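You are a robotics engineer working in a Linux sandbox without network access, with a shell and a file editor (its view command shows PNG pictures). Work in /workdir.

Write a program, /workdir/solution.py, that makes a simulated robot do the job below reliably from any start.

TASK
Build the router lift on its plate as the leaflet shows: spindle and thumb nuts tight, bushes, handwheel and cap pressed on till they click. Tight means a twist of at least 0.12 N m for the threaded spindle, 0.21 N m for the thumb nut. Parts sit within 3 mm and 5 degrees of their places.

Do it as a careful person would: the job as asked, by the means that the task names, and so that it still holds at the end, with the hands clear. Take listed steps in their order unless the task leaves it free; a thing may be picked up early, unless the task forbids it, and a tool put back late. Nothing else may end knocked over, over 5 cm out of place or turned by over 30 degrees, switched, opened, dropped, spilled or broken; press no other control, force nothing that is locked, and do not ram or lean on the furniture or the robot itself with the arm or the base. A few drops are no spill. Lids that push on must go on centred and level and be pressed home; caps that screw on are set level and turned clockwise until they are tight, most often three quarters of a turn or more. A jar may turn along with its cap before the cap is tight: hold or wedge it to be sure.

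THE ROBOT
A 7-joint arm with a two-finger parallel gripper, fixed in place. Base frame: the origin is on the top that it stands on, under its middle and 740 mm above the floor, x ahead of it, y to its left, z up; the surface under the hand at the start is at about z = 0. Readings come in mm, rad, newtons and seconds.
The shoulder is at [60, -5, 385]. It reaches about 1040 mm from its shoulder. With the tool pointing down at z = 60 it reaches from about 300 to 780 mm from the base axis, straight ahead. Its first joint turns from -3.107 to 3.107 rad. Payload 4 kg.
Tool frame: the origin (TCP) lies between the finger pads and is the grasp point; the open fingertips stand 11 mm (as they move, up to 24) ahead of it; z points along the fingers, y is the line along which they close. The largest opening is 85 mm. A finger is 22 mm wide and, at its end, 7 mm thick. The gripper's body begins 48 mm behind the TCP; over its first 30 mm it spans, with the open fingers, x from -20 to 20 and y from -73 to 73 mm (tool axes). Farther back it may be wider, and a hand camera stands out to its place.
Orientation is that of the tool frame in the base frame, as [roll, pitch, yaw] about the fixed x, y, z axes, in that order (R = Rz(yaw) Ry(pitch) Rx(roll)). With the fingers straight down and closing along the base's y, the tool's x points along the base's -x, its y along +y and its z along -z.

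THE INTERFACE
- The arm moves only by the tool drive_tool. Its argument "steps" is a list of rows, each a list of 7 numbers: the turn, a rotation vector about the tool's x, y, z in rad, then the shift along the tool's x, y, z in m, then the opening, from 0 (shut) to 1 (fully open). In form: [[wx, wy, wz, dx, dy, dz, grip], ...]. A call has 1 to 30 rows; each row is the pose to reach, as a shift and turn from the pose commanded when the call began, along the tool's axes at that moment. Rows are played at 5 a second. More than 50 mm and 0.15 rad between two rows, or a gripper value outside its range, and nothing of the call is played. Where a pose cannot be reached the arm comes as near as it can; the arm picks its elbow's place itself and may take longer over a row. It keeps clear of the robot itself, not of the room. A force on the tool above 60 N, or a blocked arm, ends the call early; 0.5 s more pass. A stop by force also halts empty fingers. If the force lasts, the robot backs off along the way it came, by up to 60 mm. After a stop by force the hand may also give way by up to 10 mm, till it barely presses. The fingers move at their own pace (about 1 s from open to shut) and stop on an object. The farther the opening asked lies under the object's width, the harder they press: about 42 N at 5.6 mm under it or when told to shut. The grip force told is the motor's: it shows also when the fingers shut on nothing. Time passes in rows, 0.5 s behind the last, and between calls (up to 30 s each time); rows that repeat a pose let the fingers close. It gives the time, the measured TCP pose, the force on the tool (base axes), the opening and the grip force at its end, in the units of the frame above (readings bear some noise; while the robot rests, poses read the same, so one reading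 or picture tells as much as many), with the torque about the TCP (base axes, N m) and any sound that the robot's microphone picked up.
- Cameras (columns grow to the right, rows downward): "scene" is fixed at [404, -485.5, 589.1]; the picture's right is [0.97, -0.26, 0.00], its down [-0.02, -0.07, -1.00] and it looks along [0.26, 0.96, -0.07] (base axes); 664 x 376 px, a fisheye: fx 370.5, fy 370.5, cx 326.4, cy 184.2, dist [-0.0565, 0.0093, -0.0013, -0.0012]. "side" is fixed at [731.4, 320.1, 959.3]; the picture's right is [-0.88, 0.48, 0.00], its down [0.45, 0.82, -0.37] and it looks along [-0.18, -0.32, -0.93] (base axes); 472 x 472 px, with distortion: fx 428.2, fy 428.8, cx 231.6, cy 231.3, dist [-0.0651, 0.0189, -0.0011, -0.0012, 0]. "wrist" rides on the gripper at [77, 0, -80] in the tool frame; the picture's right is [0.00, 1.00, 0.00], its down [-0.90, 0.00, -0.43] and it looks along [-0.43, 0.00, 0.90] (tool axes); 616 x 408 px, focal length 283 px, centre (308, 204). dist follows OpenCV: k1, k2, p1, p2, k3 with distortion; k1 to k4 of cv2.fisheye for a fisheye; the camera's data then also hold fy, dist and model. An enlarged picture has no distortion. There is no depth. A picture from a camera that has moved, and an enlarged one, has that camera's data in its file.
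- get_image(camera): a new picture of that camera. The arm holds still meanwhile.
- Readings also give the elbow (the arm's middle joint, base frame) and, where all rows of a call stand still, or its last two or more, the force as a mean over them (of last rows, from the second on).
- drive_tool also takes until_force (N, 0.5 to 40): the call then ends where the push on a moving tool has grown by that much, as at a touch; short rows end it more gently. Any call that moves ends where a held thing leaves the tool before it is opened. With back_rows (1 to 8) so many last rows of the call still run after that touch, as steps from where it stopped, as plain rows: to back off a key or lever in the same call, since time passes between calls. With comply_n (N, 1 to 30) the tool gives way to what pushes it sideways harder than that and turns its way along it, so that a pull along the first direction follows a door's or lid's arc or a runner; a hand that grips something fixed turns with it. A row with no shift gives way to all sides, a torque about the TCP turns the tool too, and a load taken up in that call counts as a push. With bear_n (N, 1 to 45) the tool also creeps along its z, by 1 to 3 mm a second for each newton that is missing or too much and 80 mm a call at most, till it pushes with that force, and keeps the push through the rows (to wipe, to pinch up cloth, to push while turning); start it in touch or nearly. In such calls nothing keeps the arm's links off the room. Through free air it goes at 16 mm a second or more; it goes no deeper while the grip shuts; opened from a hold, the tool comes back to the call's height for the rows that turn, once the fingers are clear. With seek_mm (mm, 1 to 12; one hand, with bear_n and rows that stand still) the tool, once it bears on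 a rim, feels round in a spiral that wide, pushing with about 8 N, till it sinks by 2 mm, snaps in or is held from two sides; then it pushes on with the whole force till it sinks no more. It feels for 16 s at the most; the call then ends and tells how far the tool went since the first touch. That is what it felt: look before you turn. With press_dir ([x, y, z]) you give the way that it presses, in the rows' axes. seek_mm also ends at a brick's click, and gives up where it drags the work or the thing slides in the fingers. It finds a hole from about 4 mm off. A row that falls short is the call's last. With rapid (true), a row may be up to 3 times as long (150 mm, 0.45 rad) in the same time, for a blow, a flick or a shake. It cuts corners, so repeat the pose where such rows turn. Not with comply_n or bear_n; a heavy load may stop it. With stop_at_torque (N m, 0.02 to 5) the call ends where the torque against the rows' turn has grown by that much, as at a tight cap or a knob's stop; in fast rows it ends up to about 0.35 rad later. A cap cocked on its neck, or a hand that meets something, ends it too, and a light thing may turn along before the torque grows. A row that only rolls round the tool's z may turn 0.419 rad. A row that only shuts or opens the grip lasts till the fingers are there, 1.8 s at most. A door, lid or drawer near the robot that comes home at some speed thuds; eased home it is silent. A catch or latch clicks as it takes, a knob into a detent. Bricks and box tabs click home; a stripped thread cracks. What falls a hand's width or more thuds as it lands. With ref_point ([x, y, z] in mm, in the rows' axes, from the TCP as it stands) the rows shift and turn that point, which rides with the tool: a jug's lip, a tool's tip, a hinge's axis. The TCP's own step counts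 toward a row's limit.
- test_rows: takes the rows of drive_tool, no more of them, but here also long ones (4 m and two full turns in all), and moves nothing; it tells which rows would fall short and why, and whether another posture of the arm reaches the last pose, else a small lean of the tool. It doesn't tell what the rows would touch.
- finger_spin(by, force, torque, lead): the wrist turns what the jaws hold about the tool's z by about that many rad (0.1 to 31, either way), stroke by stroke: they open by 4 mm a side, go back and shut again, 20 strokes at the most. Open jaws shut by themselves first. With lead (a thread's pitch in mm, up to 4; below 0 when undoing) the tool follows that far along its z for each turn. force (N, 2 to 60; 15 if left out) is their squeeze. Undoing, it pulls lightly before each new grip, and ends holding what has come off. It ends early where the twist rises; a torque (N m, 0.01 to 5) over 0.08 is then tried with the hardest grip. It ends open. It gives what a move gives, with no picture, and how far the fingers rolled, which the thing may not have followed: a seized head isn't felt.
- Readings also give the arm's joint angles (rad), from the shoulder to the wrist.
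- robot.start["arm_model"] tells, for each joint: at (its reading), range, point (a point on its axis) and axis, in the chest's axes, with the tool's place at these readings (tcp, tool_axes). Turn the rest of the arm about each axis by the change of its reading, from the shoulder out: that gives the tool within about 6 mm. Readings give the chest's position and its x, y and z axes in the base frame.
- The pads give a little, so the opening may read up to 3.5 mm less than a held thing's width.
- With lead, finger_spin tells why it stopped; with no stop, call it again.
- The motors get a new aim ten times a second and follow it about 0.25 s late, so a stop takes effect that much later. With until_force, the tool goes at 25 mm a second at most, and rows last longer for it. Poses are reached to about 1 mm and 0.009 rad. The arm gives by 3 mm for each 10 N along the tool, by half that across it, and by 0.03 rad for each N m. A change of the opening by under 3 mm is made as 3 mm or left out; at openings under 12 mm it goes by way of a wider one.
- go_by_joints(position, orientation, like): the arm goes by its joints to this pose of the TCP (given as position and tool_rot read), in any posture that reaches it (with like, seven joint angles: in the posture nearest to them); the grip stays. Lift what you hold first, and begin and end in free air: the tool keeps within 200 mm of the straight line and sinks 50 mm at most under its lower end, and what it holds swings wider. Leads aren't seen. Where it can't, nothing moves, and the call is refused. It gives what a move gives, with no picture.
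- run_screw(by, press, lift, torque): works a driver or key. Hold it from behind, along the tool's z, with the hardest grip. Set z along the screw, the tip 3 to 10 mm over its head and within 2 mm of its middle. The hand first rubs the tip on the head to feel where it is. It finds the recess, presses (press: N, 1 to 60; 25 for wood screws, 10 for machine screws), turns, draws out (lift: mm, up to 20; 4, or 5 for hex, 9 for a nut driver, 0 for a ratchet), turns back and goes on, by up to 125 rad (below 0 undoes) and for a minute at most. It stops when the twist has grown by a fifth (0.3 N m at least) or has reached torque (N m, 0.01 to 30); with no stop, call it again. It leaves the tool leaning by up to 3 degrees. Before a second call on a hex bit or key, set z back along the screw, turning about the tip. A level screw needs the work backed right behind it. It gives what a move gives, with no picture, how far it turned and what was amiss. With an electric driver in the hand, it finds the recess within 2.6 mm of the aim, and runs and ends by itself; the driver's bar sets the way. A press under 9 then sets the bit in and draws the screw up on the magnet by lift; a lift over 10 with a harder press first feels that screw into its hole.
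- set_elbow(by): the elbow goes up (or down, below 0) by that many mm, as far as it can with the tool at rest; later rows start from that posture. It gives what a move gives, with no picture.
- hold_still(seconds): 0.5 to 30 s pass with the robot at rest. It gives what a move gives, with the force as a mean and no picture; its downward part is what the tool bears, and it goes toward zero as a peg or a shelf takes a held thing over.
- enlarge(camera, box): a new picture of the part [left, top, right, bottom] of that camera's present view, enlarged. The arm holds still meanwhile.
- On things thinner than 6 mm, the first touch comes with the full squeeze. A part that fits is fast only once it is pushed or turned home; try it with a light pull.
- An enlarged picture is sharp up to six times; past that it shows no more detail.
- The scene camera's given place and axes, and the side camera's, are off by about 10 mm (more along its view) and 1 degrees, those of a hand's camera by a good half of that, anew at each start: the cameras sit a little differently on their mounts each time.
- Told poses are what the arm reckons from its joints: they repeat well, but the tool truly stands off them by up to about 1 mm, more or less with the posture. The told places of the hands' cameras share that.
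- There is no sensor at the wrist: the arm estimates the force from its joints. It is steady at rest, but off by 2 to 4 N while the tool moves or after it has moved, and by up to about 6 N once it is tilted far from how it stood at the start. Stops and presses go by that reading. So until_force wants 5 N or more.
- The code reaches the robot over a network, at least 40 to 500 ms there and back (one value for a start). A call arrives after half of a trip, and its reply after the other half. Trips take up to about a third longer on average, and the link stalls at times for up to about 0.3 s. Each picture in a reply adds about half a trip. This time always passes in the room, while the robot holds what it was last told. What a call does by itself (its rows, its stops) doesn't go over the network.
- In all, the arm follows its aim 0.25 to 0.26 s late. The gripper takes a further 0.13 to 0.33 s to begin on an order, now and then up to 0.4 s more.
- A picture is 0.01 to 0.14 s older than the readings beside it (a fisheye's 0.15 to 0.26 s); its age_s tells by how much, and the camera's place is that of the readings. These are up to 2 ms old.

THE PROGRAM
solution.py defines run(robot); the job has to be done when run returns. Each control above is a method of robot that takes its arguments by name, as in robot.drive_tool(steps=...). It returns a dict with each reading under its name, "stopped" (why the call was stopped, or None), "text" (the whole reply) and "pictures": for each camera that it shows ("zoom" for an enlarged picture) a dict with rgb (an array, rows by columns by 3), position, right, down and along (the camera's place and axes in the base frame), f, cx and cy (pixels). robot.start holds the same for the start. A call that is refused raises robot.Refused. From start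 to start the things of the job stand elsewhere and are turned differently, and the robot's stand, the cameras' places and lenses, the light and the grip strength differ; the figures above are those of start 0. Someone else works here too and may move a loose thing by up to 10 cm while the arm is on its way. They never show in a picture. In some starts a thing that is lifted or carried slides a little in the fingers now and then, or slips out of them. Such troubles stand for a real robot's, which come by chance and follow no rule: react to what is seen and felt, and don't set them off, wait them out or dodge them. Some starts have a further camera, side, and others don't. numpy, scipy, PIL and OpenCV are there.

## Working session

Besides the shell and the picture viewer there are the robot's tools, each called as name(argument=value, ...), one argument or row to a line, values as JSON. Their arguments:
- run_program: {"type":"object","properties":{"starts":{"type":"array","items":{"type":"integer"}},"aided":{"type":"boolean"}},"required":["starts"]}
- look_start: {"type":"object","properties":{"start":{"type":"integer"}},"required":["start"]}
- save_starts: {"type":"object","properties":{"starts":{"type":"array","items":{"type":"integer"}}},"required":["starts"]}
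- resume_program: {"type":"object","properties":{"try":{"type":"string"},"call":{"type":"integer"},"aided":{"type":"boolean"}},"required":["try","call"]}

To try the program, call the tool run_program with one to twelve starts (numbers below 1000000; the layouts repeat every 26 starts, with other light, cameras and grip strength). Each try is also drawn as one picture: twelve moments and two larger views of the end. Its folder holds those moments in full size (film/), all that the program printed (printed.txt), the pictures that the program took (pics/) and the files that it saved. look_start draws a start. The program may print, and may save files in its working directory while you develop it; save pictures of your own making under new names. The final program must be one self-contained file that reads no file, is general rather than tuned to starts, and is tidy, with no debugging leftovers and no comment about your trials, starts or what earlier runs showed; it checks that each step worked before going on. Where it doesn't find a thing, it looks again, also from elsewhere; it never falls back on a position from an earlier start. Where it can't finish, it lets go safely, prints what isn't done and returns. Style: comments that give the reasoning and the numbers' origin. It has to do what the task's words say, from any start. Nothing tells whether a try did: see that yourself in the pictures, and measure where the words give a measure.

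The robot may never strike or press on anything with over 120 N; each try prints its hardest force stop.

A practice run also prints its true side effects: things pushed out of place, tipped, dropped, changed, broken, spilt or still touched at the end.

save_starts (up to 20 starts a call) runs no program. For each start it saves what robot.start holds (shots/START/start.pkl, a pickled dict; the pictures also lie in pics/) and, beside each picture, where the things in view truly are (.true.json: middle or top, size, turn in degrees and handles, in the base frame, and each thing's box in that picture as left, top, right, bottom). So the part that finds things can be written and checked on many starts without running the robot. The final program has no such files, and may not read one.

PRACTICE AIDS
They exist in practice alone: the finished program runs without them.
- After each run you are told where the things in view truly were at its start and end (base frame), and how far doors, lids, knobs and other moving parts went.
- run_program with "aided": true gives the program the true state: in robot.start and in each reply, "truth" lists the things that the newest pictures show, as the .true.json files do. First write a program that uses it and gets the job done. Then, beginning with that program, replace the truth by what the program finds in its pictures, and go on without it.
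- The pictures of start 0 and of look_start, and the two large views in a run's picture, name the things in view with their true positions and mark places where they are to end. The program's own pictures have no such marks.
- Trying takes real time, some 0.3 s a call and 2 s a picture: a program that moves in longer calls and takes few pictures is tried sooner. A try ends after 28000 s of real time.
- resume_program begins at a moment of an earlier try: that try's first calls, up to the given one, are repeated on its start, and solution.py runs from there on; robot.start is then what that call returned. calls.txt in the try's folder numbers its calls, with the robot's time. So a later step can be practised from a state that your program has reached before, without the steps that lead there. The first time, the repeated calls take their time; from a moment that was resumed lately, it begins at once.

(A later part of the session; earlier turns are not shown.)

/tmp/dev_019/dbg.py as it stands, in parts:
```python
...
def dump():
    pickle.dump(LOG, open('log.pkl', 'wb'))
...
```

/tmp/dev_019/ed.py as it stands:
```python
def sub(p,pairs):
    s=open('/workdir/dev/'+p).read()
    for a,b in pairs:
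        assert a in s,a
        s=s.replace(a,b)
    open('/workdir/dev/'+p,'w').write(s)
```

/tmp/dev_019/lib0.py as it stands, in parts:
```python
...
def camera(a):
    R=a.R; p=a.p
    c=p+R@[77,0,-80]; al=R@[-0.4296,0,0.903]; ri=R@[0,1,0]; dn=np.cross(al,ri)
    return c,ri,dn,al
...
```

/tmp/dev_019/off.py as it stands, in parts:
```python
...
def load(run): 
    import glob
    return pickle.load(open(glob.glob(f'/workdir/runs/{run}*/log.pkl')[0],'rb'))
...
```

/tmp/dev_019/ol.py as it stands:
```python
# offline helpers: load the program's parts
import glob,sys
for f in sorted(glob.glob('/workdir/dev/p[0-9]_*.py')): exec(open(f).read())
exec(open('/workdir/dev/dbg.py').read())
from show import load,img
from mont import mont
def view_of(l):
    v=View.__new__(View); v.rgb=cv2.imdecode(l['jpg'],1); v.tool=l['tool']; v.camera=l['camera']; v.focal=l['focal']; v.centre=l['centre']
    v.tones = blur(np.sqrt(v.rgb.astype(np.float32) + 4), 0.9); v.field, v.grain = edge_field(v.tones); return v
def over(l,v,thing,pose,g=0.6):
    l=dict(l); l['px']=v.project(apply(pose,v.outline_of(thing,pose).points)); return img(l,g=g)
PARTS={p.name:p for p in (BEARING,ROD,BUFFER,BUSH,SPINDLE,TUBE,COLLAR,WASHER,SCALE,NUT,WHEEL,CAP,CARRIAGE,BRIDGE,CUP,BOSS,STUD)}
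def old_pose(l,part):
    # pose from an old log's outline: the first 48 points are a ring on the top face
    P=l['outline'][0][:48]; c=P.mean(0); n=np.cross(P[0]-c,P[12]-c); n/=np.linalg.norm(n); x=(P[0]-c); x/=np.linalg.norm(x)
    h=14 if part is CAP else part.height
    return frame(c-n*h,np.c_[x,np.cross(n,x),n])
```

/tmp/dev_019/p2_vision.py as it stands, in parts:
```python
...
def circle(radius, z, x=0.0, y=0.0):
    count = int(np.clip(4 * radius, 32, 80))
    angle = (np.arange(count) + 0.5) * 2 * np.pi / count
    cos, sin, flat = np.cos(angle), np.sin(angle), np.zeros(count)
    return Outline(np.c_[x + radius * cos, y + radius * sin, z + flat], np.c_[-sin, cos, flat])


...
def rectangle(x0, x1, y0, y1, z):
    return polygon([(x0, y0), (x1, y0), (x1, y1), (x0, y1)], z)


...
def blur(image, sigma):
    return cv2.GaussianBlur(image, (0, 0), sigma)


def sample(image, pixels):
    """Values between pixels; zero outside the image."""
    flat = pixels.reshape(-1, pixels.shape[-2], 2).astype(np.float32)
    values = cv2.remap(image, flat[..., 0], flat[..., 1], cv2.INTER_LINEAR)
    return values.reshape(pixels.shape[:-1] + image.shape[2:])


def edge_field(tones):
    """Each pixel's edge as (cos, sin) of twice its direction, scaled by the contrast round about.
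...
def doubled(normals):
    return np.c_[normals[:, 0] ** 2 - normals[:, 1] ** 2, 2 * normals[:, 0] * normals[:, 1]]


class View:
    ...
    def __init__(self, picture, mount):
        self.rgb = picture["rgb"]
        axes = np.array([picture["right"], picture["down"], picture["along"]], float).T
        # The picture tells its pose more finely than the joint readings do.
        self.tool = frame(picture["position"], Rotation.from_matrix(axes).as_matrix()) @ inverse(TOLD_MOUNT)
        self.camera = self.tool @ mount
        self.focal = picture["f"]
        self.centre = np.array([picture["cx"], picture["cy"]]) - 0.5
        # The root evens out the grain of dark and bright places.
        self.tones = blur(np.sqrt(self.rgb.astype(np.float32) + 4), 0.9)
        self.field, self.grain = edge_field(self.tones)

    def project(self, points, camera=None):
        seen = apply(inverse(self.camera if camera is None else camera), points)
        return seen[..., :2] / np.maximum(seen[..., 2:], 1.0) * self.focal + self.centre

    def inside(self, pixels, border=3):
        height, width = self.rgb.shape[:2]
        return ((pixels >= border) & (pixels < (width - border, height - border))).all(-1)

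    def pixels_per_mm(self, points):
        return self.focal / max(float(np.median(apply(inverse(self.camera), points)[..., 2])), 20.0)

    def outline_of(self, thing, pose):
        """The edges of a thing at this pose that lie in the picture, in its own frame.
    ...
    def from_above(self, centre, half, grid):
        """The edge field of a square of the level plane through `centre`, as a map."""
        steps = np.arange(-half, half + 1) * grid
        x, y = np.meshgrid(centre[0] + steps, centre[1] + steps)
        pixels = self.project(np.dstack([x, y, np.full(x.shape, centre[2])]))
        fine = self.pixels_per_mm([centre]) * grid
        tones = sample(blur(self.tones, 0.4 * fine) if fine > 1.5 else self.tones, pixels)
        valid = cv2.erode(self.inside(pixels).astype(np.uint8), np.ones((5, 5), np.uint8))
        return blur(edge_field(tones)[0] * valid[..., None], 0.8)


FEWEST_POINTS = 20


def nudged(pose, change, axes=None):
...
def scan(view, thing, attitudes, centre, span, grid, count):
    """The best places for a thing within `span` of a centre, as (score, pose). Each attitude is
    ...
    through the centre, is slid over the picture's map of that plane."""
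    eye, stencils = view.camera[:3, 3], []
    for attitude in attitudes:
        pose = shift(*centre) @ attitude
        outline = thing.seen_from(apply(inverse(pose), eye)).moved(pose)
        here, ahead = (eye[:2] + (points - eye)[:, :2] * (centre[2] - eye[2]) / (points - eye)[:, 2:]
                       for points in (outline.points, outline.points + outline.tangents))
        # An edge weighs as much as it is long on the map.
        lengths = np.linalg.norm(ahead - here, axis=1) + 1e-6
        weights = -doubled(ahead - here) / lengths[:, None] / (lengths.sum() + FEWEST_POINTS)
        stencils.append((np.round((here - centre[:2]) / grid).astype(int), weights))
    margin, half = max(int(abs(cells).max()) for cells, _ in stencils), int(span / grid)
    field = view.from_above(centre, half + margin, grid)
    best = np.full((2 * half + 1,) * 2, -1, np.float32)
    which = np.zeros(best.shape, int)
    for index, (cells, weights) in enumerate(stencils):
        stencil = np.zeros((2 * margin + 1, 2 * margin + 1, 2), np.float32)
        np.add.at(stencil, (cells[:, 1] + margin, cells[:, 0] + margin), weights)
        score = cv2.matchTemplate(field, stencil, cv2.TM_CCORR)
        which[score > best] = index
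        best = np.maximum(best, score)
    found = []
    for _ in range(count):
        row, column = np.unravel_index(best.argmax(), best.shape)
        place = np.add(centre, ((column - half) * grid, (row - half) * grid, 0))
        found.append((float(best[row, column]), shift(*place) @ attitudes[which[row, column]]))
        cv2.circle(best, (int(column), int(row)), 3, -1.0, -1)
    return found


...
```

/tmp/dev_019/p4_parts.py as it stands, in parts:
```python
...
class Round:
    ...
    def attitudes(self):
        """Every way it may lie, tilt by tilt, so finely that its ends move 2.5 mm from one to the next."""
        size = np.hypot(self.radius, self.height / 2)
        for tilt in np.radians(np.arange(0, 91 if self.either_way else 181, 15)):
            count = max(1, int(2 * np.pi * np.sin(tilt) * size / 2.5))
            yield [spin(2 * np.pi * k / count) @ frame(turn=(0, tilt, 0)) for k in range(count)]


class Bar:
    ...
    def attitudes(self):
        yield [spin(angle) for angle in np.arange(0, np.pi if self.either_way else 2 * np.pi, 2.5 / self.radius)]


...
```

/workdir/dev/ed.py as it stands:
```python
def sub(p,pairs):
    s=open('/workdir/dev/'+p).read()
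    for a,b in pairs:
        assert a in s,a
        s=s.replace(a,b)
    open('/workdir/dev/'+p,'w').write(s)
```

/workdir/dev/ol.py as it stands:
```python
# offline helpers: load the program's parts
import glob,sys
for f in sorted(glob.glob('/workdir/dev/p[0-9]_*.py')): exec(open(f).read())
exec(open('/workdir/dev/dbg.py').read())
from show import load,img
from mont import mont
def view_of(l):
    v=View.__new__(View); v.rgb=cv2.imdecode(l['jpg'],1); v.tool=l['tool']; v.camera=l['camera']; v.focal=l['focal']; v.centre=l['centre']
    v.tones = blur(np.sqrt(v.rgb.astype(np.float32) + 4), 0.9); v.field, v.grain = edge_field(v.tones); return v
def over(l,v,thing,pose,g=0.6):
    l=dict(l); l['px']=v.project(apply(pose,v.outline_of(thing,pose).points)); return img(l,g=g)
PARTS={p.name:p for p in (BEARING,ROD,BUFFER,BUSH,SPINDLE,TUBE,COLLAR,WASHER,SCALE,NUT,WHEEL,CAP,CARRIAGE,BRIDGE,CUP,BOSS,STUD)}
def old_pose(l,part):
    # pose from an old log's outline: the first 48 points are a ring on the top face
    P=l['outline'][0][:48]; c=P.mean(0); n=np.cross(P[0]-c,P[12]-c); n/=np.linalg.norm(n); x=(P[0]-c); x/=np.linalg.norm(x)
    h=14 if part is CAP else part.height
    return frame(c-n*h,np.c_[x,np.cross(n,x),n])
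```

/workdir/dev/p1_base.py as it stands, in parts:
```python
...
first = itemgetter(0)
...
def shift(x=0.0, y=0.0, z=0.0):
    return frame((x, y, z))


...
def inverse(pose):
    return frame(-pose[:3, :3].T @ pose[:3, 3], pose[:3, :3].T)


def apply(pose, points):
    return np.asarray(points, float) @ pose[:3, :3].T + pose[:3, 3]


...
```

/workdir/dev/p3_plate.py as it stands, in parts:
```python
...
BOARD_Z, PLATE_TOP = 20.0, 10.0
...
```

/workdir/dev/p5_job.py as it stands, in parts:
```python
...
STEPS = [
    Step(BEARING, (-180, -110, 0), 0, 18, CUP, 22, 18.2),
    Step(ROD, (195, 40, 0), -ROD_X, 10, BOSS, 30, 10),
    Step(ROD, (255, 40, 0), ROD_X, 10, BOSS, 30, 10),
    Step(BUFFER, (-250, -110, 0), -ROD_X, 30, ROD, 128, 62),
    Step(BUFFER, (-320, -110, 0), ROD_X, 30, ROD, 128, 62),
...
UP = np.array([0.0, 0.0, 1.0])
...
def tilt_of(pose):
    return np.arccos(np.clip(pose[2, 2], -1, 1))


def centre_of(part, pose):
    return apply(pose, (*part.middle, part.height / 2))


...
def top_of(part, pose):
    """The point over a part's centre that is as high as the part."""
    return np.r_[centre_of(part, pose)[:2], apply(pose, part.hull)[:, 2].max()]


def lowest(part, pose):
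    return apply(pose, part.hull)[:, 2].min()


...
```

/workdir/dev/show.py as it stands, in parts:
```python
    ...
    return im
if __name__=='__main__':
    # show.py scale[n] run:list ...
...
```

View /workdir/tmp/m.png

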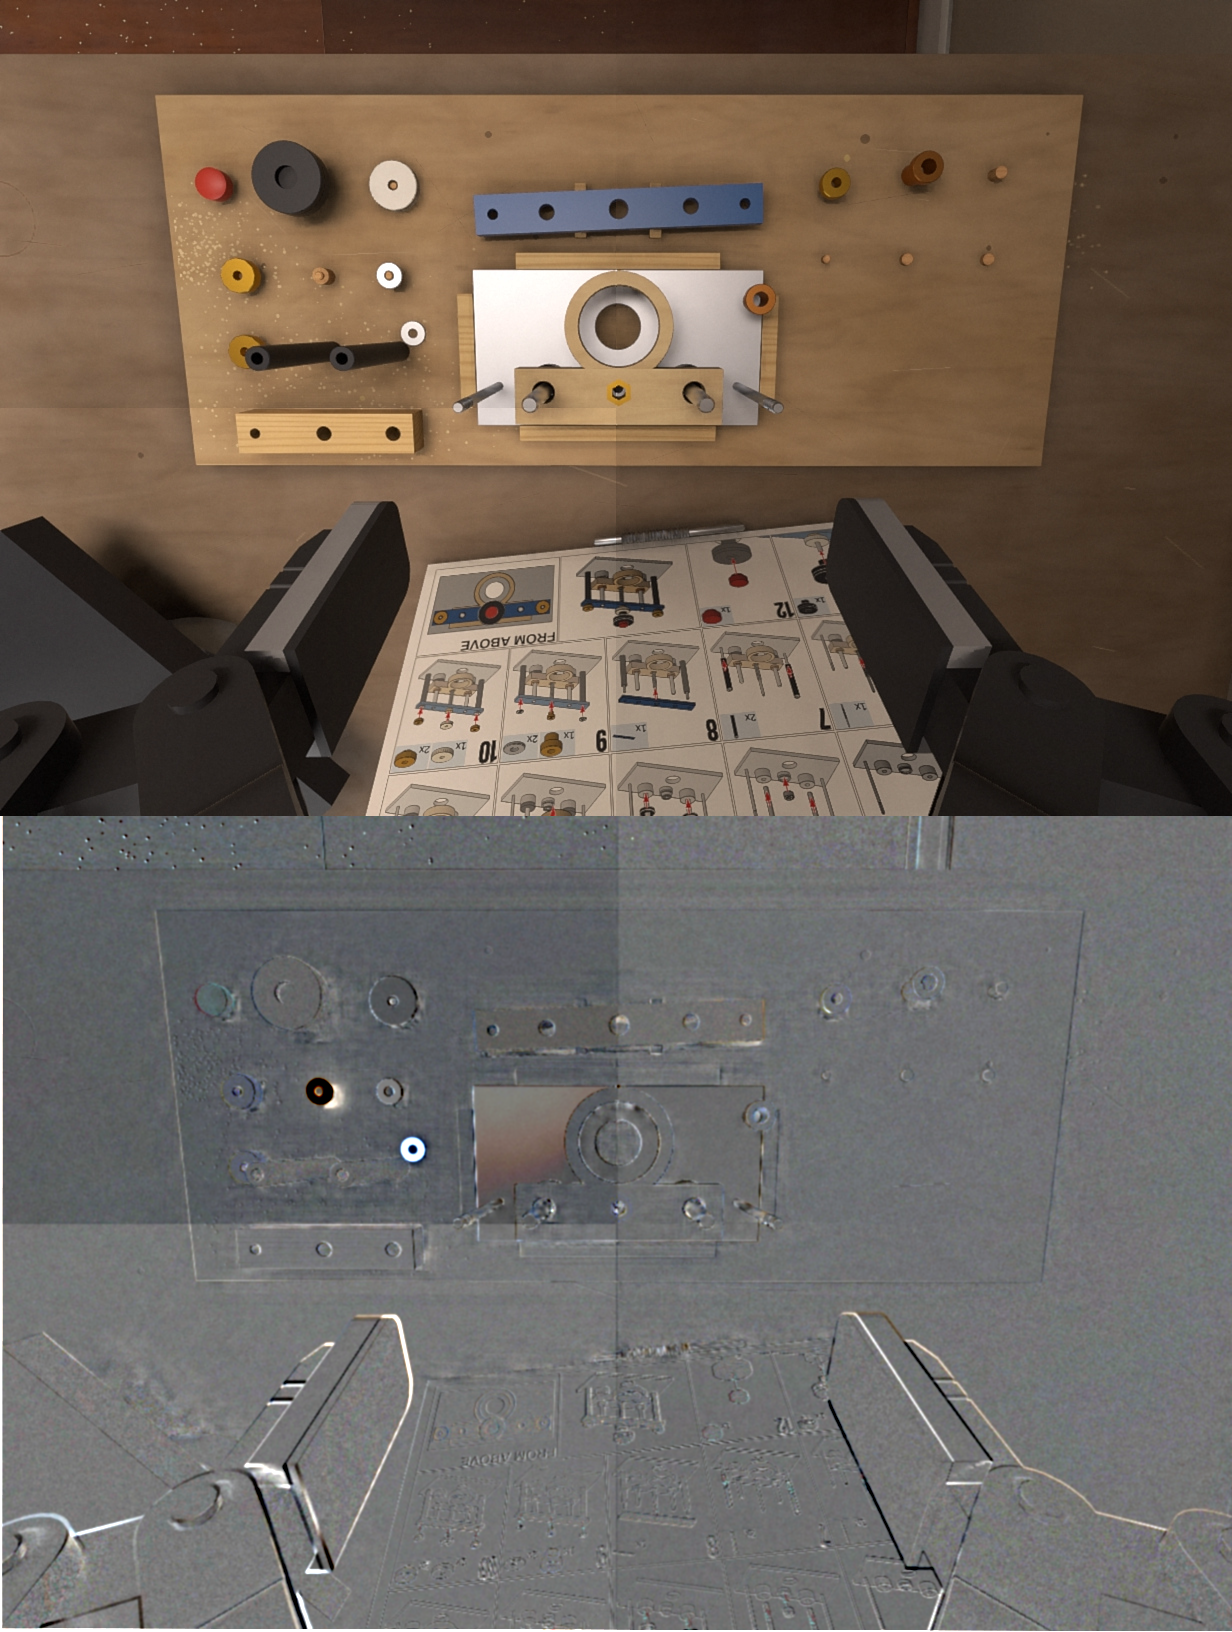

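```bash
cd /workdir/dev; cat > x2.py <<'E'
from ed import sub
sub('p2_vision.py',[
('''        self.field, self.grain = edge_field(self.tones)

''','''        self.field, self.grain = edge_field(self.tones)
        self.news = np.ones(self.rgb.shape[:2], np.float32)

'''),
('''    def inside(self, pixels, border=3):''','''    def on_plane(self, pixels, z):
        """The points of a level plane that show at these pixels."""
        slopes = (np.asarray(pixels) - self.centre) / self.focal
        rays = slopes @ self.camera[:3, :2].T + self.camera[:3, 2]
        return self.camera[:3, 3] + rays * (z - self.camera[2, 3]) / rays[..., 2:]

    def changes_since(self, before, z):
        """Compares this picture with an earlier one from the same place. `news` then tells where
        edges have come or gone; returns the boxes round those places, the plainest first."""
        height, width = self.rgb.shape[:2]
        pixels = np.dstack(np.meshgrid(np.arange(width), np.arange(height)))
        # Details only, as the exposure varies. The hand is back within 2 mm of its place: the
        # room is matched by way of the plane, and the fingers, which go along, as they are.
        now, then = (view.tones - blur(view.tones, 4) for view in (self, before))
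        excess, slack = np.inf, np.ones((3, 3), np.uint8)
        for old in (sample(then, before.project(self.on_plane(pixels, z))), then):
            beyond = np.maximum(now - cv2.dilate(old, slack), cv2.erode(old, slack) - now).clip(0)
            excess = np.minimum(excess, blur(np.linalg.norm(beyond, axis=2), 2))
        excess = (excess - 3 * np.median(excess)) / CHANGE
        self.news = cv2.dilate(excess.clip(0, 1), np.ones((7, 7), np.uint8))
        count, labels, boxes, _ = cv2.connectedComponentsWithStats(cv2.dilate(np.uint8(excess > 1), np.ones((13, 13), np.uint8)))
        amounts = np.bincount(labels.ravel(), (excess - 1).clip(0).ravel())
        return [(boxes[k, :4], amounts[k]) for k in np.argsort(-amounts)[:8] if amounts[k] > 10]

    def inside(self, pixels, border=3):'''),
('''        return blur(edge_field(tones)[0] * valid[..., None], 0.8)
''','''        field = blur(edge_field(tones)[0] * (valid * sample(self.news, pixels))[..., None], 0.8)
        return field / np.maximum(np.linalg.norm(field, axis=2, keepdims=True), 1)
'''),
('FEWEST_POINTS = 20\n','FEWEST_POINTS = 20\nCHANGE = 0.12\n'),
('''        lengths = np.linalg.norm(ahead - here, axis=1) + 1e-6
        weights = -doubled(ahead - here) / lengths[:, None] / (lengths.sum() + FEWEST_POINTS)
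        stencils.append((np.round((here - centre[:2]) / grid).astype(int), weights))
''','''        weights = -doubled(ahead - here) / (np.linalg.norm(ahead - here, axis=1, keepdims=True) + 1e-6)
        stencils.append((np.round((here - centre[:2]) / grid).astype(int), weights))
'''),
('''        score = cv2.matchTemplate(field, stencil, cv2.TM_CCORR)
''','''        # Edges that fall together count once; each cell counts for the pose by what it shows above chance.
        stencil /= np.maximum(np.linalg.norm(stencil, axis=2, keepdims=True), 1)
        score = cv2.matchTemplate(field, stencil, cv2.TM_CCORR) - CHANCE * np.linalg.norm(stencil, axis=2).sum()
'''),
('best = np.full((2 * half + 1,) * 2, -1, np.float32)','best = np.full((2 * half + 1,) * 2, -np.inf, np.float32)'),
('cv2.circle(best, (int(column), int(row)), 3, -1.0, -1)','cv2.circle(best, (int(column), int(row)), 3, -np.inf, -1)'),
('CHANGE = 0.12\n','CHANGE = 0.12\nCHANCE = 0.3\n'),
])
sub('ol.py',[("edge_field(v.tones); return v","edge_field(v.tones); v.news=np.ones(v.rgb.shape[:2],np.float32); return v")])
E
python3 x2.py; cat > ds.py <<'E'
exec(open('ol.py').read())
import ast
def cases(runs=('020s3','020s5','020s6','020s8','020s9','020s10')):
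    for run in runs:
        L=load(run); r=run.split('s'); st=[l for l in open(f'/workdir/runs/{r[0]}_start{r[1]}/log.txt') if l.startswith('STATE')][0]
        plate,mount=map(np.array,ast.literal_eval(st[6:st.index(' call')]))
        idx=[i for i,l in enumerate(L) if l['tag'] in('survey','after')]
        for a,b in zip(idx,idx[1:]):
            ex={L[j]['tag']:L[j] for j in range(b+1,min(b+4,len(L))) if L[j]['tag'] in('zoom','near','aside')}
            c=ex['zoom']['values'][1] if 'zoom' in ex else None
            t=None
            if c is not None: t=[x for x in L[b]['truth'] if np.allclose(x['centre'],c)][0]
            yield dict(name=f'{run}:{b}',plate=plate,before=L[a],after=L[b],k=L[b]['k'],K=L[b]['K'],c=c,t=t,**ex)
E
cat > c6.py <<'E'
exec(open('ds.py').read())
ims=[];names=[]
for C in cases(sys.argv[1:]):
    a,b=view_of(C['before']),view_of(C['after']); bl=b.changes_since(a,20)
    px=None if C['c'] is None else b.project(C['c'][None])[0]
    print(C['name'],STEPS[C['k']].part.name,[(('*' if px is not None and x<=px[0]<=x+w and y<=px[1]<=y+h else '')+f'{w}x{h}:{m:.0f}') for (x,y,w,h),m in bl])
    im=b.rgb.copy(); im[...,1]=np.maximum(im[...,1],(b.news*255).astype(np.uint8))
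    for (x,y,w,h),m in bl: cv2.rectangle(im,(x,y),(x+w,y+h),(255,0,255),2)
    ims.append(cv2.resize(im[:620],(616,310),interpolation=cv2.INTER_AREA))
while len(ims)%3: ims.append(ims[0]*0)
cv2.imwrite('/workdir/tmp/m.png',np.vstack([np.hstack(ims[i:i+3]) for i in range(0,len(ims),3)])[...,::-1])
E
python3 c6.py 020s3 020s6 020s8 020s9 020s10; python3 c6.py 020s5
```

```text
020s3:43 bush ['152x68:12524', '126x301:6965', '16x30:966', '111x77:761', '64x32:650', '56x21:574', '15x48:554', '338x39:409']
020s3:47 brass collar ['*73x63:11354', '282x237:7220', '115x101:3659', '84x120:3545', '54x55:3017', '121x56:2898', '33x55:1285', '35x53:1094']
020s3:54 rubber buffer ['*97x77:15736', '115x62:8540', '149x305:6871', '244x64:1868', '70x23:1327', '52x13:879', '113x75:782', '57x22:643']
020s3:61 hub cap ['120x220:3821', '122x56:2316', '154x86:1782', '78x174:1320', '379x26:916', '61x20:527', '49x95:263', '29x27:201']
020s3:68 bridge ['116x65:4771', '156x50:3768', '118x15:1906', '54x16:1197', '188x28:953', '115x193:887', '66x13:884', '80x172:668']
020s3:75 pillar washer ['112x177:10394', '131x174:9412', '114x68:4241', '118x41:2461', '84x101:1152', '56x78:969', '27x37:661', '30x44:223']
020s3:82 scale ring ['115x197:10959', '113x22:1839', '56x90:1181', '23x30:352', '35x49:346', '30x87:211', '178x20:172', '14x41:160']
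020s3:89 handwheel ['82x171:1823', '16x50:679', '31x30:417', '49x49:284', '24x27:273', '132x54:229', '40x48:203', '60x78:186']
020s3:96 bush ['108x85:12895', '193x95:3228', '110x216:2777', '37x55:1974', '95x62:1555', '61x25:982', '118x46:931', '351x23:777']
020s3:100 pillar tube ['*171x72:38269', '259x90:2322', '90x56:996', '72x22:972', '88x49:617', '30x55:609', '36x102:423', '55x74:364']
020s3:107 rubber buffer ['*79x110:8959', '75x78:4722', '79x21:817', '15x29:322', '24x24:298', '68x50:194', '22x24:126', '74x43:122']
020s3:114 thumb nut ['172x421:5398', '220x163:4095', '102x19:1667', '122x39:1035', '56x30:786', '64x33:499', '46x31:461', '44x95:396']
020s3:118 thumb nut ['608x251:23110', '153x218:14785', '107x68:11584', '101x72:5770', '67x55:4441', '58x101:1413', '35x82:1139', '108x79:858']
020s3:122 threaded spindle ['*187x72:17713', '95x70:7893', '54x67:1210', '42x64:722', '88x20:703', '51x37:485', '69x115:415', '61x20:394']
020s3:129 pillar tube ['*132x93:24547', '143x64:14625', '80x172:639', '77x20:615', '85x20:492', '64x12:213', '36x14:208', '26x25:201']
020s3:136 pillar washer ['82x47:983', '220x40:278', '60x72:253', '76x41:239', '70x20:229', '31x22:169', '36x15:146', '25x23:130']
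020s3:143 carriage ['*215x92:26749', '319x107:8634', '84x63:6784', '111x58:5548', '100x60:4848', '79x112:2346', '71x43:2304', '19x48:1936']
020s6:88 brass collar ['*67x73:11624', '85x119:4047', '23x89:2408', '146x50:1823', '276x15:1611', '50x91:1153', '57x83:730', '15x29:668']
020s6:95 scale ring ['57x173:3226', '62x113:2879', '80x110:1060', '93x48:839', '45x25:530', '36x28:374', '89x41:301', '75x49:280']
020s6:102 bridge ['*308x170:110006', '85x17:3411', '273x35:1370', '32x63:766', '74x14:615', '103x27:589', '52x46:329', '66x75:321']
020s6:109 thumb nut ['82x158:3258', '351x22:2526', '53x82:1922', '80x61:1732', '72x86:1381', '60x42:538', '95x41:370', '21x41:314']
020s6:113 handwheel ['473x25:4253', '103x120:3818', '53x133:2689', '151x81:2081', '157x73:1256', '77x111:1003', '92x162:763', '122x97:685']
020s6:120 pillar tube ['*259x113:55883', '218x69:1132', '160x82:1120', '127x10:276', '28x22:235', '43x58:234', '137x50:199', '25x88:167']
020s6:127 pillar tube ['*170x183:73082', '100x52:307', '66x37:199', '64x38:136', '40x13:134', '27x35:88', '25x19:85', '33x24:77']
020s6:134 pillar washer ['*57x78:11528', '55x54:7451', '169x92:1215', '88x28:1152', '452x23:839', '23x44:380', '98x40:364', '59x30:249']
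020s6:141 hub cap ['*73x63:16317', '70x62:6259', '294x48:1778', '388x23:1545', '70x21:697', '48x21:449', '127x47:403', '30x48:270']
020s6:147 pillar washer ['456x24:1160', '15x31:443', '55x24:332', '79x33:168', '38x42:159', '44x48:147', '23x54:143', '25x38:117']
020s6:154 thumb nut ['80x57:22391', '69x61:8351', '83x16:1902', '98x39:432', '60x55:396', '48x49:393', '96x106:312', '142x79:263']
020s8:118 thumb nut ['102x23:1233', '84x18:120', '21x28:47', '72x19:44', '19x19:42', '47x29:40', '26x18:36', '36x11:35']
020s8:122 pillar washer ['*77x92:15456', '108x50:1476', '94x15:1161', '55x23:948', '12x36:328', '32x21:227', '57x11:208', '47x23:175']
020s8:129 brass collar ['*97x76:7042', '52x55:2413', '52x115:1816', '102x58:1681', '95x89:1490', '44x66:755', '43x31:656', '104x49:624']
020s8:136 thumb nut ['68x70:11694', '70x62:6592', '95x99:3164', '103x116:1291', '66x22:645', '81x40:449', '40x22:319', '18x53:240']
020s8:140 hub cap ['*120x87:32944', '83x162:3311', '68x61:3220', '109x44:1346', '56x23:1075', '46x13:549', '31x13:507', '44x13:454']
020s8:146 pillar washer ['132x170:10535', '109x160:5979', '160x305:4958', '88x96:2383', '38x121:1352', '83x114:1251', '39x54:1194', '18x33:775']
020s8:153 scale ring ['100x104:5395', '28x293:2154', '53x79:601', '65x36:571', '109x112:484', '49x22:397', '19x61:349', '29x30:336']
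020s8:160 handwheel ['*141x118:22652', '110x162:7160', '141x117:1461', '85x95:1443', '93x84:1209', '70x23:963', '54x81:590', '72x50:583']
020s9:119 handwheel ['*140x116:19614', '107x102:6576', '43x75:161', '29x40:126', '22x11:90', '32x42:65', '31x18:38', '22x15:32']
020s9:126 pillar washer ['*75x53:7725', '55x46:6458', '146x23:4198', '160x89:3004', '114x18:1585', '117x17:1559', '50x108:1018', '44x29:963']
020s9:133 thumb nut ['70x62:18412', '70x58:4266', '86x205:2279', '17x42:527', '42x30:459', '41x14:262', '13x31:249', '29x23:209']
020s9:137 scale ring ['13x57:750', '90x14:744', '93x12:314', '23x159:302', '31x66:195', '98x11:146', '40x26:117', '36x29:101']
020s9:144 thumb nut ['82x65:10678', '67x51:3618', '55x187:3091', '105x77:2548', '115x72:1638', '53x85:668', '116x29:570', '61x14:450']
020s9:148 pillar washer ['18x71:2800', '54x144:1322', '45x38:761', '79x15:738', '72x13:281', '31x33:279', '36x36:208', '29x45:178']
020s9:155 brass collar ['97x14:935', '113x13:633', '22x159:378', '57x13:376', '37x46:336', '93x12:296', '84x11:256', '33x29:191']
020s9:162 hub cap ['89x273:5513', '22x71:3169', '20x36:1129', '*67x55:730', '123x57:673', '29x64:655', '87x29:487', '25x20:271']
020s10:179 hub cap ['*67x58:4471', '71x59:2516', '26x27:360', '45x24:126', '22x21:106', '22x65:94', '19x26:73', '29x29:63']
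020s10:186 thumb nut ['100x155:1223', '460x23:1035', '84x23:782', '48x73:480', '55x14:250', '62x27:193', '24x35:186', '61x22:183']
020s10:190 handwheel ['*134x115:23314', '82x69:1925', '77x15:1175', '51x39:801', '31x13:445', '45x58:254', '53x23:221', '21x57:206']
020s10:197 thumb nut ['136x202:2121', '370x25:2030', '77x15:982', '226x65:976', '78x12:860', '55x12:569', '42x33:552', '32x12:416']
020s5:61 bush ['60x62:9861', '75x65:2382', '46x72:586', '42x15:554', '63x26:421', '32x40:289', '63x48:225', '91x11:211']
020s5:65 bridge ['*175x81:35926', '80x72:5717', '54x86:3847', '187x23:934', '150x46:832', '27x40:247', '63x49:151', '72x22:134']
020s5:72 threaded spindle ['*172x48:17702', '151x77:8744', '30x25:120', '32x59:113', '22x28:73', '19x24:64', '24x22:63', '29x26:61']
020s5:79 pillar washer ['*52x52:15070', '52x53:6207', '39x47:658', '91x15:577', '41x13:418', '82x12:252', '135x20:200', '36x11:185']
020s5:86 hub cap ['*55x52:4004', '68x60:2661', '108x44:953', '65x82:708', '48x79:667', '62x51:555', '38x73:472', '91x19:451']
020s5:93 pillar tube ['*153x97:24185', '117x51:12944', '40x18:1452', '37x15:1251', '89x15:1246', '114x15:1147', '55x53:594', '22x28:184']
020s5:100 thumb nut ['112x93:18044', '73x197:6449', '117x153:4166', '105x177:2816', '49x27:541', '57x26:387', '41x48:361', '25x34:253']
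020s5:104 scale ring ['*99x77:18920', '81x82:9487', '47x45:938', '75x11:256', '17x26:247', '88x18:226', '37x32:219', '106x11:216']
020s5:111 bush ['62x61:9464', '66x66:3200', '83x16:650', '35x14:489', '78x13:247', '33x12:185', '22x89:161', '49x19:147']
020s5:115 handwheel ['128x183:10022', '57x93:697', '56x76:588', '78x67:544', '63x20:471', '49x73:402', '25x39:366', '27x39:234']
020s5:122 pillar washer ['*138x117:19029', '56x51:7423', '64x77:491', '27x39:226', '40x25:223', '56x14:211', '25x12:179', '62x11:175']
020s5:129 thumb nut ['64x70:18509', '107x177:8721', '92x181:7107', '71x60:6966', '91x122:1207', '108x13:902', '67x12:760', '43x14:675']
020s5:133 pillar tube ['133x283:5285', '51x79:1077', '38x113:607', '36x137:517', '61x84:458', '66x18:256', '21x76:246', '73x39:174']
020s5:140 brass collar ['*52x54:7614', '53x58:2981', '72x73:512', '36x40:460', '14x29:438', '38x35:397', '40x65:330', '58x13:289']
```

View /workdir/tmp/m.png

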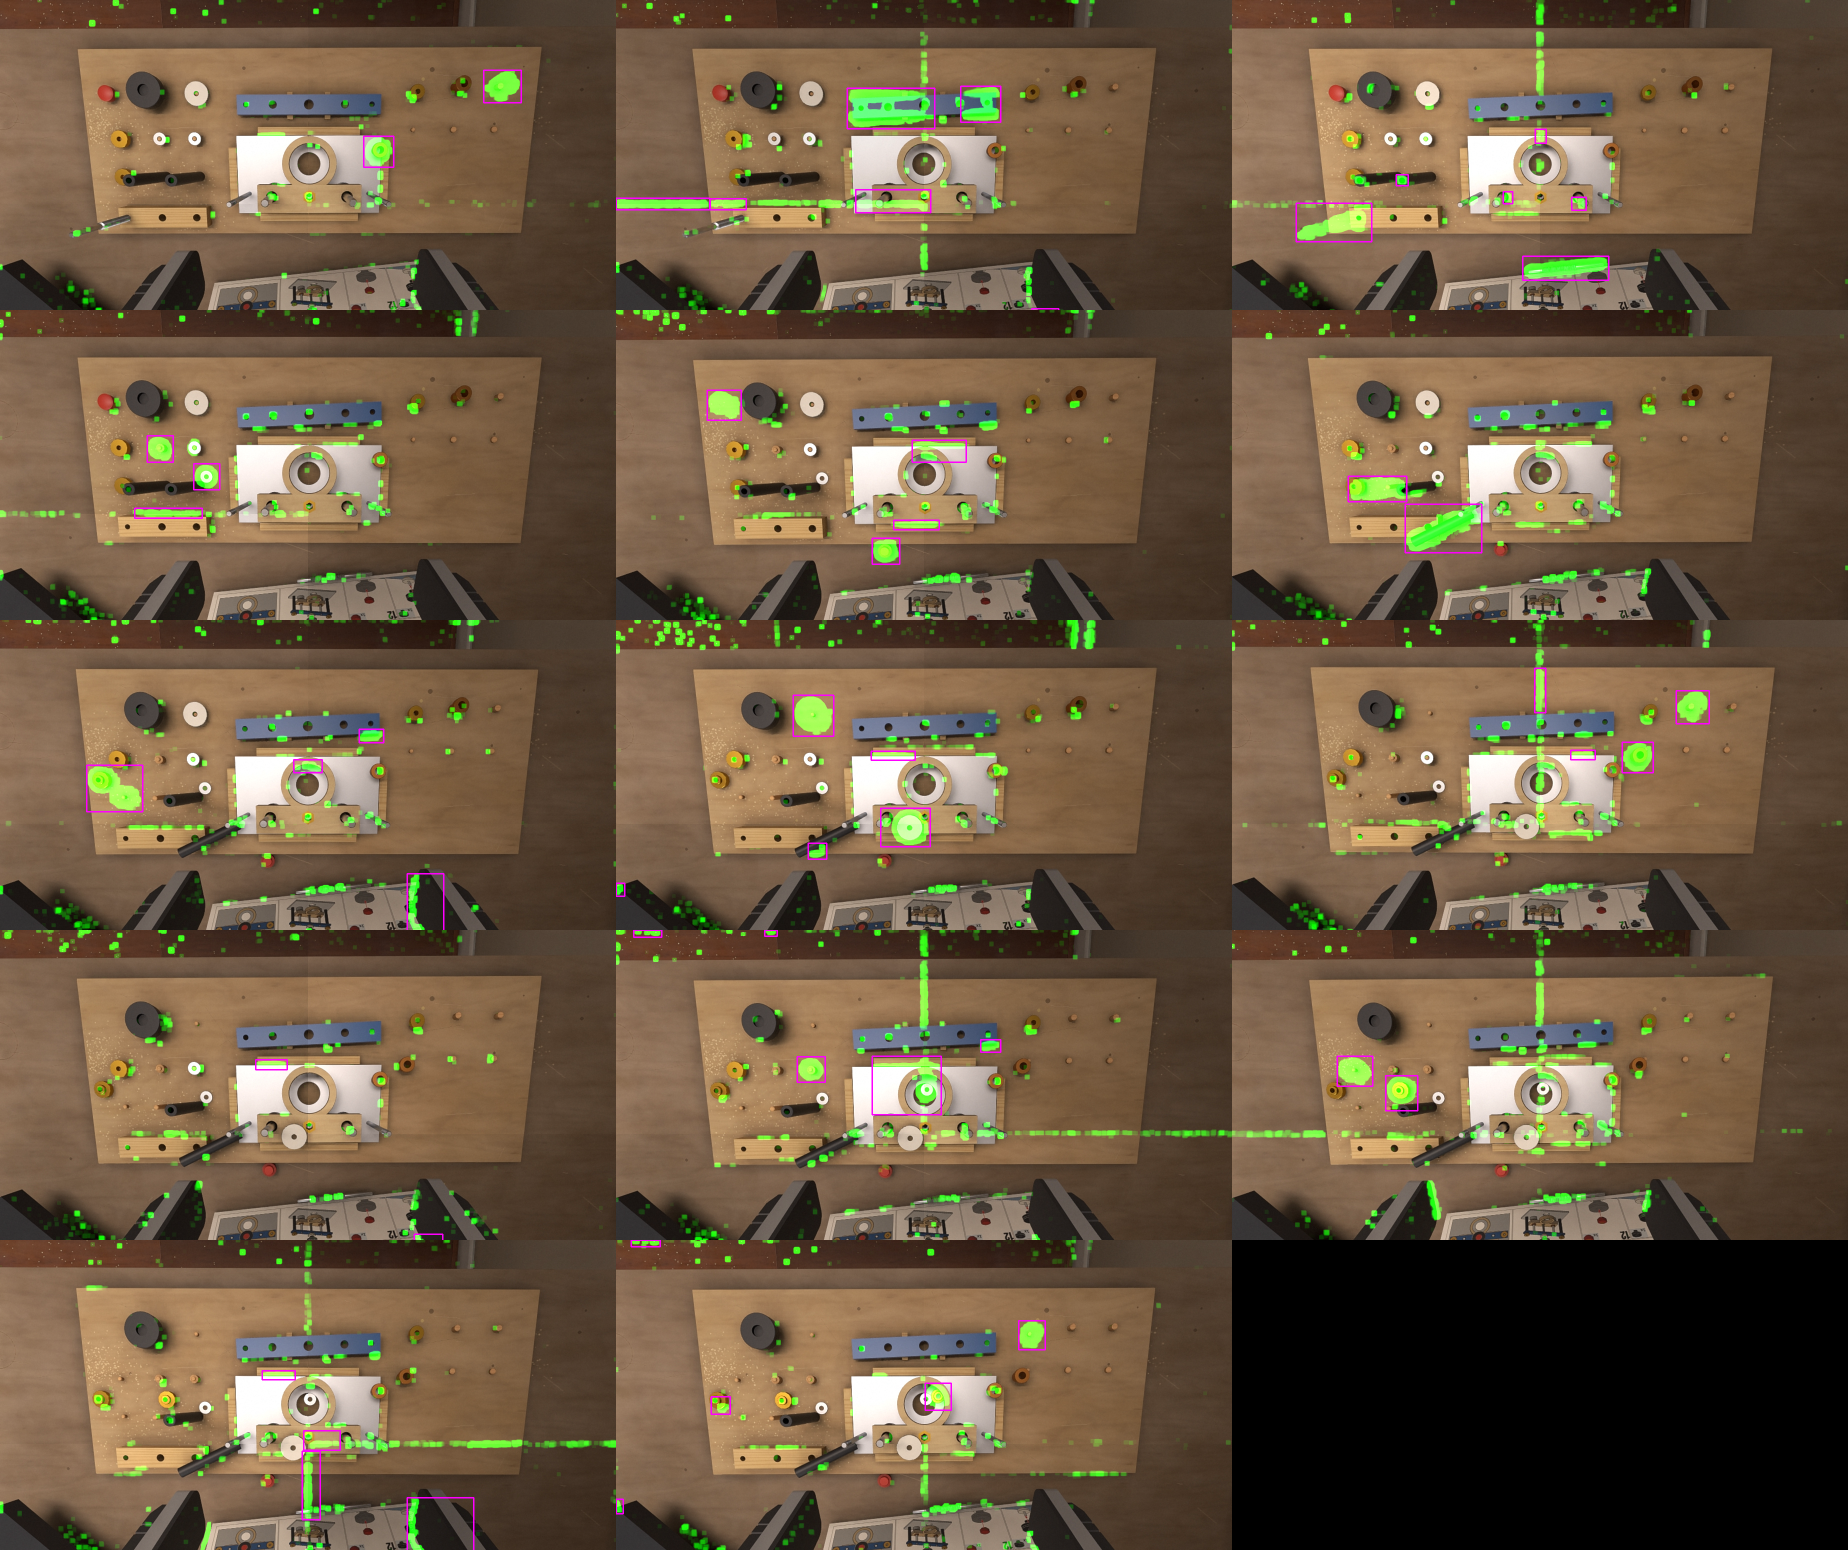

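```bash
cd /workdir/dev; sed -i 's/^CHANGE = 0.12/CHANGE = 0.25/' p2_vision.py; cat > c7.py <<'E'
exec(open('ds.py').read())
import time
def floors_at(plate,view,pixel,top):
    out=[]
    for floor in (-BOARD_Z,0,*np.arange(PLATE_TOP+5,top+10,30)):
        x,y,_=apply(inverse(plate),view.on_plane(pixel,plate[2,3]+floor))
        on_board=abs(x)<390 and -245<y<80
        if (floor<0 and not on_board) or (floor==0 and on_board) or (floor>PLATE_TOP+5 and abs(x)<140 and -100<y<45): out.append(floor)
    return out or [0]
def cands(view,part,plate,box,top):
    x,y,w,h=box; pixel=(x+w/2,y+h/2); found=[]
    grid=1.0 if part.radius+part.height<80 else 1.5
    depth=min(part.radius,part.height/2)
    for floor in floors_at(plate,view,pixel,top):
        for poses in part.attitudes():
            plane = top_of(part, poses[0])[2] - lowest(part, poses[0]) - depth
            centred = [shift(*(depth * UP - top_of(part, pose))) @ pose for pose in poses]
            c=view.on_plane(pixel,plate[2,3]+floor+plane)
            found+=scan(view,part,centred,c,min(max(w,h)/2/view.pixels_per_mm([c]),70),grid,2)
    return found
if __name__=='__main__':
  ims=[];names=[];R={}
  for C in cases(sys.argv[1:]):
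    t0=time.time(); part=STEPS[C['k']].part
    a,b=view_of(C['before']),view_of(C['after']); bl=b.changes_since(a,20)
    if not bl: print(C['name'],'no change'); continue
    top=max([30]+[s.seat+s.part.height for s in STEPS[:C['K']]])
    f=sorted([c for box,m in bl[:4] if m>0.1*bl[0][1] for c in cands(b,part,C['plate'],box,top)],key=first,reverse=True)
    R[C['name']]=f[:40]
    def err(p):
        if C['c'] is None: return f'{np.degrees(tilt_of(p)):.0f}'
        e=np.linalg.norm(np.subtract(*b.project(np.array([centre_of(part,p) if not part.is_bar else apply(p,(part.hull.max(0)+part.hull.min(0))/2),C['c']]))))
        return f'{e:.0f}px/{np.degrees(tilt_of(p)):.0f}'
    print(C['name'],part.name,'T',C['t'] and C['t']['tilt'],[round(m) for _,m in bl[:4]],[f'{s:.0f}:{err(p)}' for s,p in f[:4]],f'{time.time()-t0:.0f}s',flush=True)
    p=f[0][1]; px=b.project(apply(p,b.outline_of(part,p).points))
    if len(px):
        c=px.mean(0); r=int(max(np.ptp(px,axis=0).max()/2+12,35)); M=np.array([[130/r,0,130-c[0]*130/r],[0,130/r,130-c[1]*130/r]])
        im=cv2.warpAffine(b.rgb,M,(260,260))[...,::-1].copy()
        for q in px@M[:,:2].T+M[:,2]: cv2.circle(im,(int(q[0]),int(q[1])),0,(0,255,0),-1)
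        cv2.putText(im,f"{C['name']} {f[0][0]:.0f}",(2,14),0,0.5,(0,255,255)); ims.append(im)
  while len(ims)%7: ims.append(ims[0]*0)
  cv2.imwrite(f'/workdir/tmp/c7_{sys.argv[1]}.png',np.vstack([np.hstack(ims[i:i+7]) for i in range(0,len(ims),7)])); pickle.dump(R,open(f'/workdir/tmp/c7_{sys.argv[1]}.pkl','wb'))
E
(OMP_NUM_THREADS=1 python3 c7.py 020s3 020s8 020s10 > /workdir/tmp/a.txt 2>&1 & OMP_NUM_THREADS=1 python3 c7.py 020s5 020s6 020s9 > /workdir/tmp/b.txt 2>&1; wait); cat /workdir/tmp/a.txt /workdir/tmp/b.txt | tr -d "'"; python3 -c "
import cv2,numpy as np;cv2.imwrite('/workdir/tmp/m.png',np.vstack([cv2.imread('/workdir/tmp/c7_020s%d.png'%k) for k in (3,5)]))"
```

```text
020s3:43 bush T None [4432, 1704, 419, 392] [89:180, 68:165, 52:165, 49:180] 2s
020s3:47 brass collar T 0 [4642, 941, 827, 816] [84:3px/15, 75:1px/0, 72:2px/15, 72:5px/30] 2s
020s3:54 rubber buffer T 11 [5661, 3245, 1059, 949] [132:2px/15, 131:2px/30, 119:2px/45, 101:2px/0] 3s
020s3:61 hub cap T 0 [869, 629, 223, 161] [19:495px/90, 17:497px/90, 14:492px/75, 14:553px/75] 5s
020s3:68 bridge T 0 [1624, 1324, 667, 446] [-41:642px/0, -47:644px/0, -49:728px/0, -50:752px/0] 3s
020s3:75 pillar washer T 0 [3116, 2546, 1388, 740] [43:547px/90, 41:543px/90, 36:768px/45, 36:771px/45] 2s
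020s3:82 scale ring T 0 [2702, 502, 465, 224] [52:843px/45, 51:845px/45, 36:846px/60, 34:847px/60] 4s
020s3:89 handwheel T 0 [220, 111, 76, 76] [-23:824px/45, -24:822px/45, -28:396px/60, -28:398px/75] 7s
020s3:96 bush T None [4279, 700, 670, 637] [24:150, 23:165, 22:135, 20:90] 3s
020s3:100 pillar tube T 0 [15670, 256, 154, 100] [47:2px/0, 41:18px/15, 36:17px/15, 32:37px/30] 2s
020s3:107 rubber buffer T 19 [2938, 1161, 168, 104] [118:3px/15, 106:1px/30, 93:3px/45, 87:3px/0] 1s
020s3:114 thumb nut T None [839, 618, 553, 322] [31:90, 31:90, 29:90, 29:90] 4s
020s3:118 thumb nut T None [4718, 4577, 4252, 1798] [87:15, 86:0, 84:30, 75:165] 4s
020s3:122 threaded spindle T 84 [6860, 2814, 379, 173] [29:2px/90, 25:0px/75, 22:6px/90, 21:238px/150] 23s
020s3:129 pillar tube T 0 [10453, 5556, 153, 70] [40:2px/0, 39:1px/0, 35:151px/30, 35:3px/0] 7s
020s3:136 pillar washer T 0 [245, 33, 32, 32] [27:323px/90, 26:328px/90, 25:323px/90, 25:330px/90] 2s
020s3:143 carriage T 0 [9569, 2520, 1944, 1582] [196:1px/0, 78:6px/0, -6:40px/0, -10:40px/0] 3s
020s8:118 thumb nut T None [295] [23:90, 22:90, 21:90, 21:90] 3s
020s8:122 pillar washer T 0 [6292, 396, 351, 270] [83:1px/0, 79:0px/15, 78:1px/60, 72:1px/45] 1s
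020s8:129 brass collar T 180 [2641, 690, 548, 408] [28:401px/75, 27:399px/75, 24:399px/90, 22:403px/90] 4s
020s8:136 thumb nut T None [4607, 2356, 1041, 288] [80:15, 76:0, 75:30, 73:15] 4s
020s8:140 hub cap T 180 [13914, 839, 771, 336] [60:2px/180, 57:2px/165, 45:6px/165, 42:3px/150] 1s
020s8:146 pillar washer T 180 [3139, 1441, 1100, 702] [38:460px/75, 38:281px/75, 37:465px/75, 37:285px/75] 3s
020s8:153 scale ring T 0 [1941, 135, 134, 133] [66:381px/75, 64:385px/75, 37:370px/90, 34:374px/90] 1s
020s8:160 handwheel T 52 [7646, 1357, 515, 330] [118:6px/45, 107:9px/30, 106:14px/15, 105:9px/30] 5s
020s10:179 hub cap T 0 [1419, 564, 108, 26] [43:1px/0, 42:1px/15, 39:2px/30, 38:1px/180] 2s
020s10:186 thumb nut T None [176, 77, 71, 52] [23:60, 22:90, 22:90, 21:90] 4s
020s10:190 handwheel T 50 [8253, 576, 406, 243] [38:3px/45, 21:4px/45, 20:5px/60, 20:6px/60] 2s
020s10:197 thumb nut T None [430, 334, 292, 189] [26:90, 26:90, 25:90, 25:90] 5s
020s5:61 bush T None [3959, 589, 191, 134] [81:0, 72:15, 71:0, 69:15] 4s
020s5:65 bridge T 0 [14348, 1922, 1583, 63] [108:1px/0, 23:5px/0, 10:70px/0, -18:64px/0] 2s
020s5:72 threaded spindle T 90 [6929, 2932, 123, 18] [48:2px/90, 47:1px/75, 42:1px/105, 30:8px/90] 9s
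020s5:79 pillar washer T 0 [6637, 2392, 173, 162] [84:2px/15, 80:2px/45, 78:1px/30, 78:2px/0] 1s
020s5:86 hub cap T 180 [1304, 682, 169, 109] [59:2px/165, 59:2px/180, 49:1px/150, 42:2px/15] 3s
020s5:93 pillar tube T 76 [9449, 4698, 582, 511] [62:2px/60, 60:3px/75, 54:6px/90, 48:6px/75] 5s
020s5:100 thumb nut T None [6985, 2462, 1159, 305] [106:180, 89:165, 83:0, 72:45] 3s
020s5:104 scale ring T 0 [7568, 3262, 296, 72] [136:2px/0, 131:1px/15, 126:2px/0, 118:2px/15] 3s
020s5:111 bush T None [3729, 993, 175, 173] [84:15, 81:0, 78:15, 77:165] 3s
020s5:115 handwheel T 0 [3194, 221, 164, 89] [21:903px/120, 20:902px/120, 10:858px/45, 9:860px/45] 3s
020s5:122 pillar washer T 0 [8154, 2963, 100, 59] [72:1px/15, 65:0px/30, 63:1px/30, 61:1px/15] 1s
020s5:129 thumb nut T None [7938, 2531, 2339, 2092] [107:180, 91:165, 91:0, 83:15] 3s
020s5:133 pillar tube T 0 [1123, 496, 259, 83] [10:582px/75, 9:576px/90, 9:577px/60, 9:554px/60] 5s
020s5:140 brass collar T 180 [3077, 929, 167, 129] [41:2px/180, 39:1px/165, 29:2px/15, 28:4px/30] 2s
020s6:88 brass collar T 0 [4631, 1385, 890, 381] [88:3px/15, 85:5px/30, 82:3px/15, 81:1px/0] 2s
020s6:95 scale ring T 0 [1039, 922, 247, 222] [56:681px/75, 56:684px/75, 35:822px/60, 29:819px/60] 3s
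020s6:102 bridge T 0 [43200, 1362, 225, 139] [159:2px/0, 72:4px/0] 1s
020s6:109 thumb nut T None [611, 589, 472, 460] [32:75, 31:105, 31:75, 29:105] 3s
020s6:113 handwheel T 0 [1139, 857, 476, 412] [20:760px/90, 18:762px/90, 13:674px/90, 12:642px/75] 9s
020s6:120 pillar tube T 95 [22864, 115, 69, 63] [95:2px/90, 86:5px/75, 78:6px/60, 75:8px/90] 3s
020s6:127 pillar tube T 90 [30563, 19, 17, 16] [88:0px/90, 79:2px/75, 60:6px/90, 54:5px/75] 2s
020s6:134 pillar washer T 180 [4982, 3017, 316, 139] [80:1px/0, 76:1px/15, 76:2px/60, 63:1px/45] 1s
020s6:141 hub cap T 90 [6706, 2048, 216, 148] [64:1px/90, 62:1px/105, 53:1px/120, 50:3px/105] 1s
020s6:147 pillar washer T 0 [160, 25, 23, 21] [19:397px/60, 19:397px/60, 18:394px/45, 18:396px/45] 1s
020s6:154 thumb nut T None [9835, 3126, 711, 94] [99:180, 88:165, 84:0, 77:15] 2s
020s9:119 handwheel T 0 [6452, 1624, 26, 21] [108:2px/0, 102:7px/15, 95:6px/15, 91:5px/165] 12s
020s9:126 pillar washer T 0 [2962, 2543, 1404, 755] [75:1px/0, 74:1px/0, 68:1px/30, 66:2px/15] 2s
020s9:133 thumb nut T None [7776, 1357, 507, 168] [96:15, 95:30, 88:0, 82:15] 1s
020s9:137 scale ring T 0 [278, 168, 68, 44] [-9:311px/75, -9:310px/75, -10:309px/75, -12:309px/75] 3s
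020s9:144 thumb nut T None [4394, 1106, 861, 329] [29:60, 27:60, 25:75, 25:75] 3s
020s9:148 pillar washer T 0 [1061, 360, 225, 199] [30:375px/75, 29:288px/75, 29:378px/75, 28:597px/45] 1s
020s9:155 brass collar T 0 [293, 179, 104, 97] [12:738px/90, 11:741px/90, 11:731px/75, 8:728px/75] 2s
020s9:162 hub cap T 0 [1320, 1182, 425, 193] [11:544px/90, 10:640px/45, 9:637px/45, 7:552px/45] 2s
```

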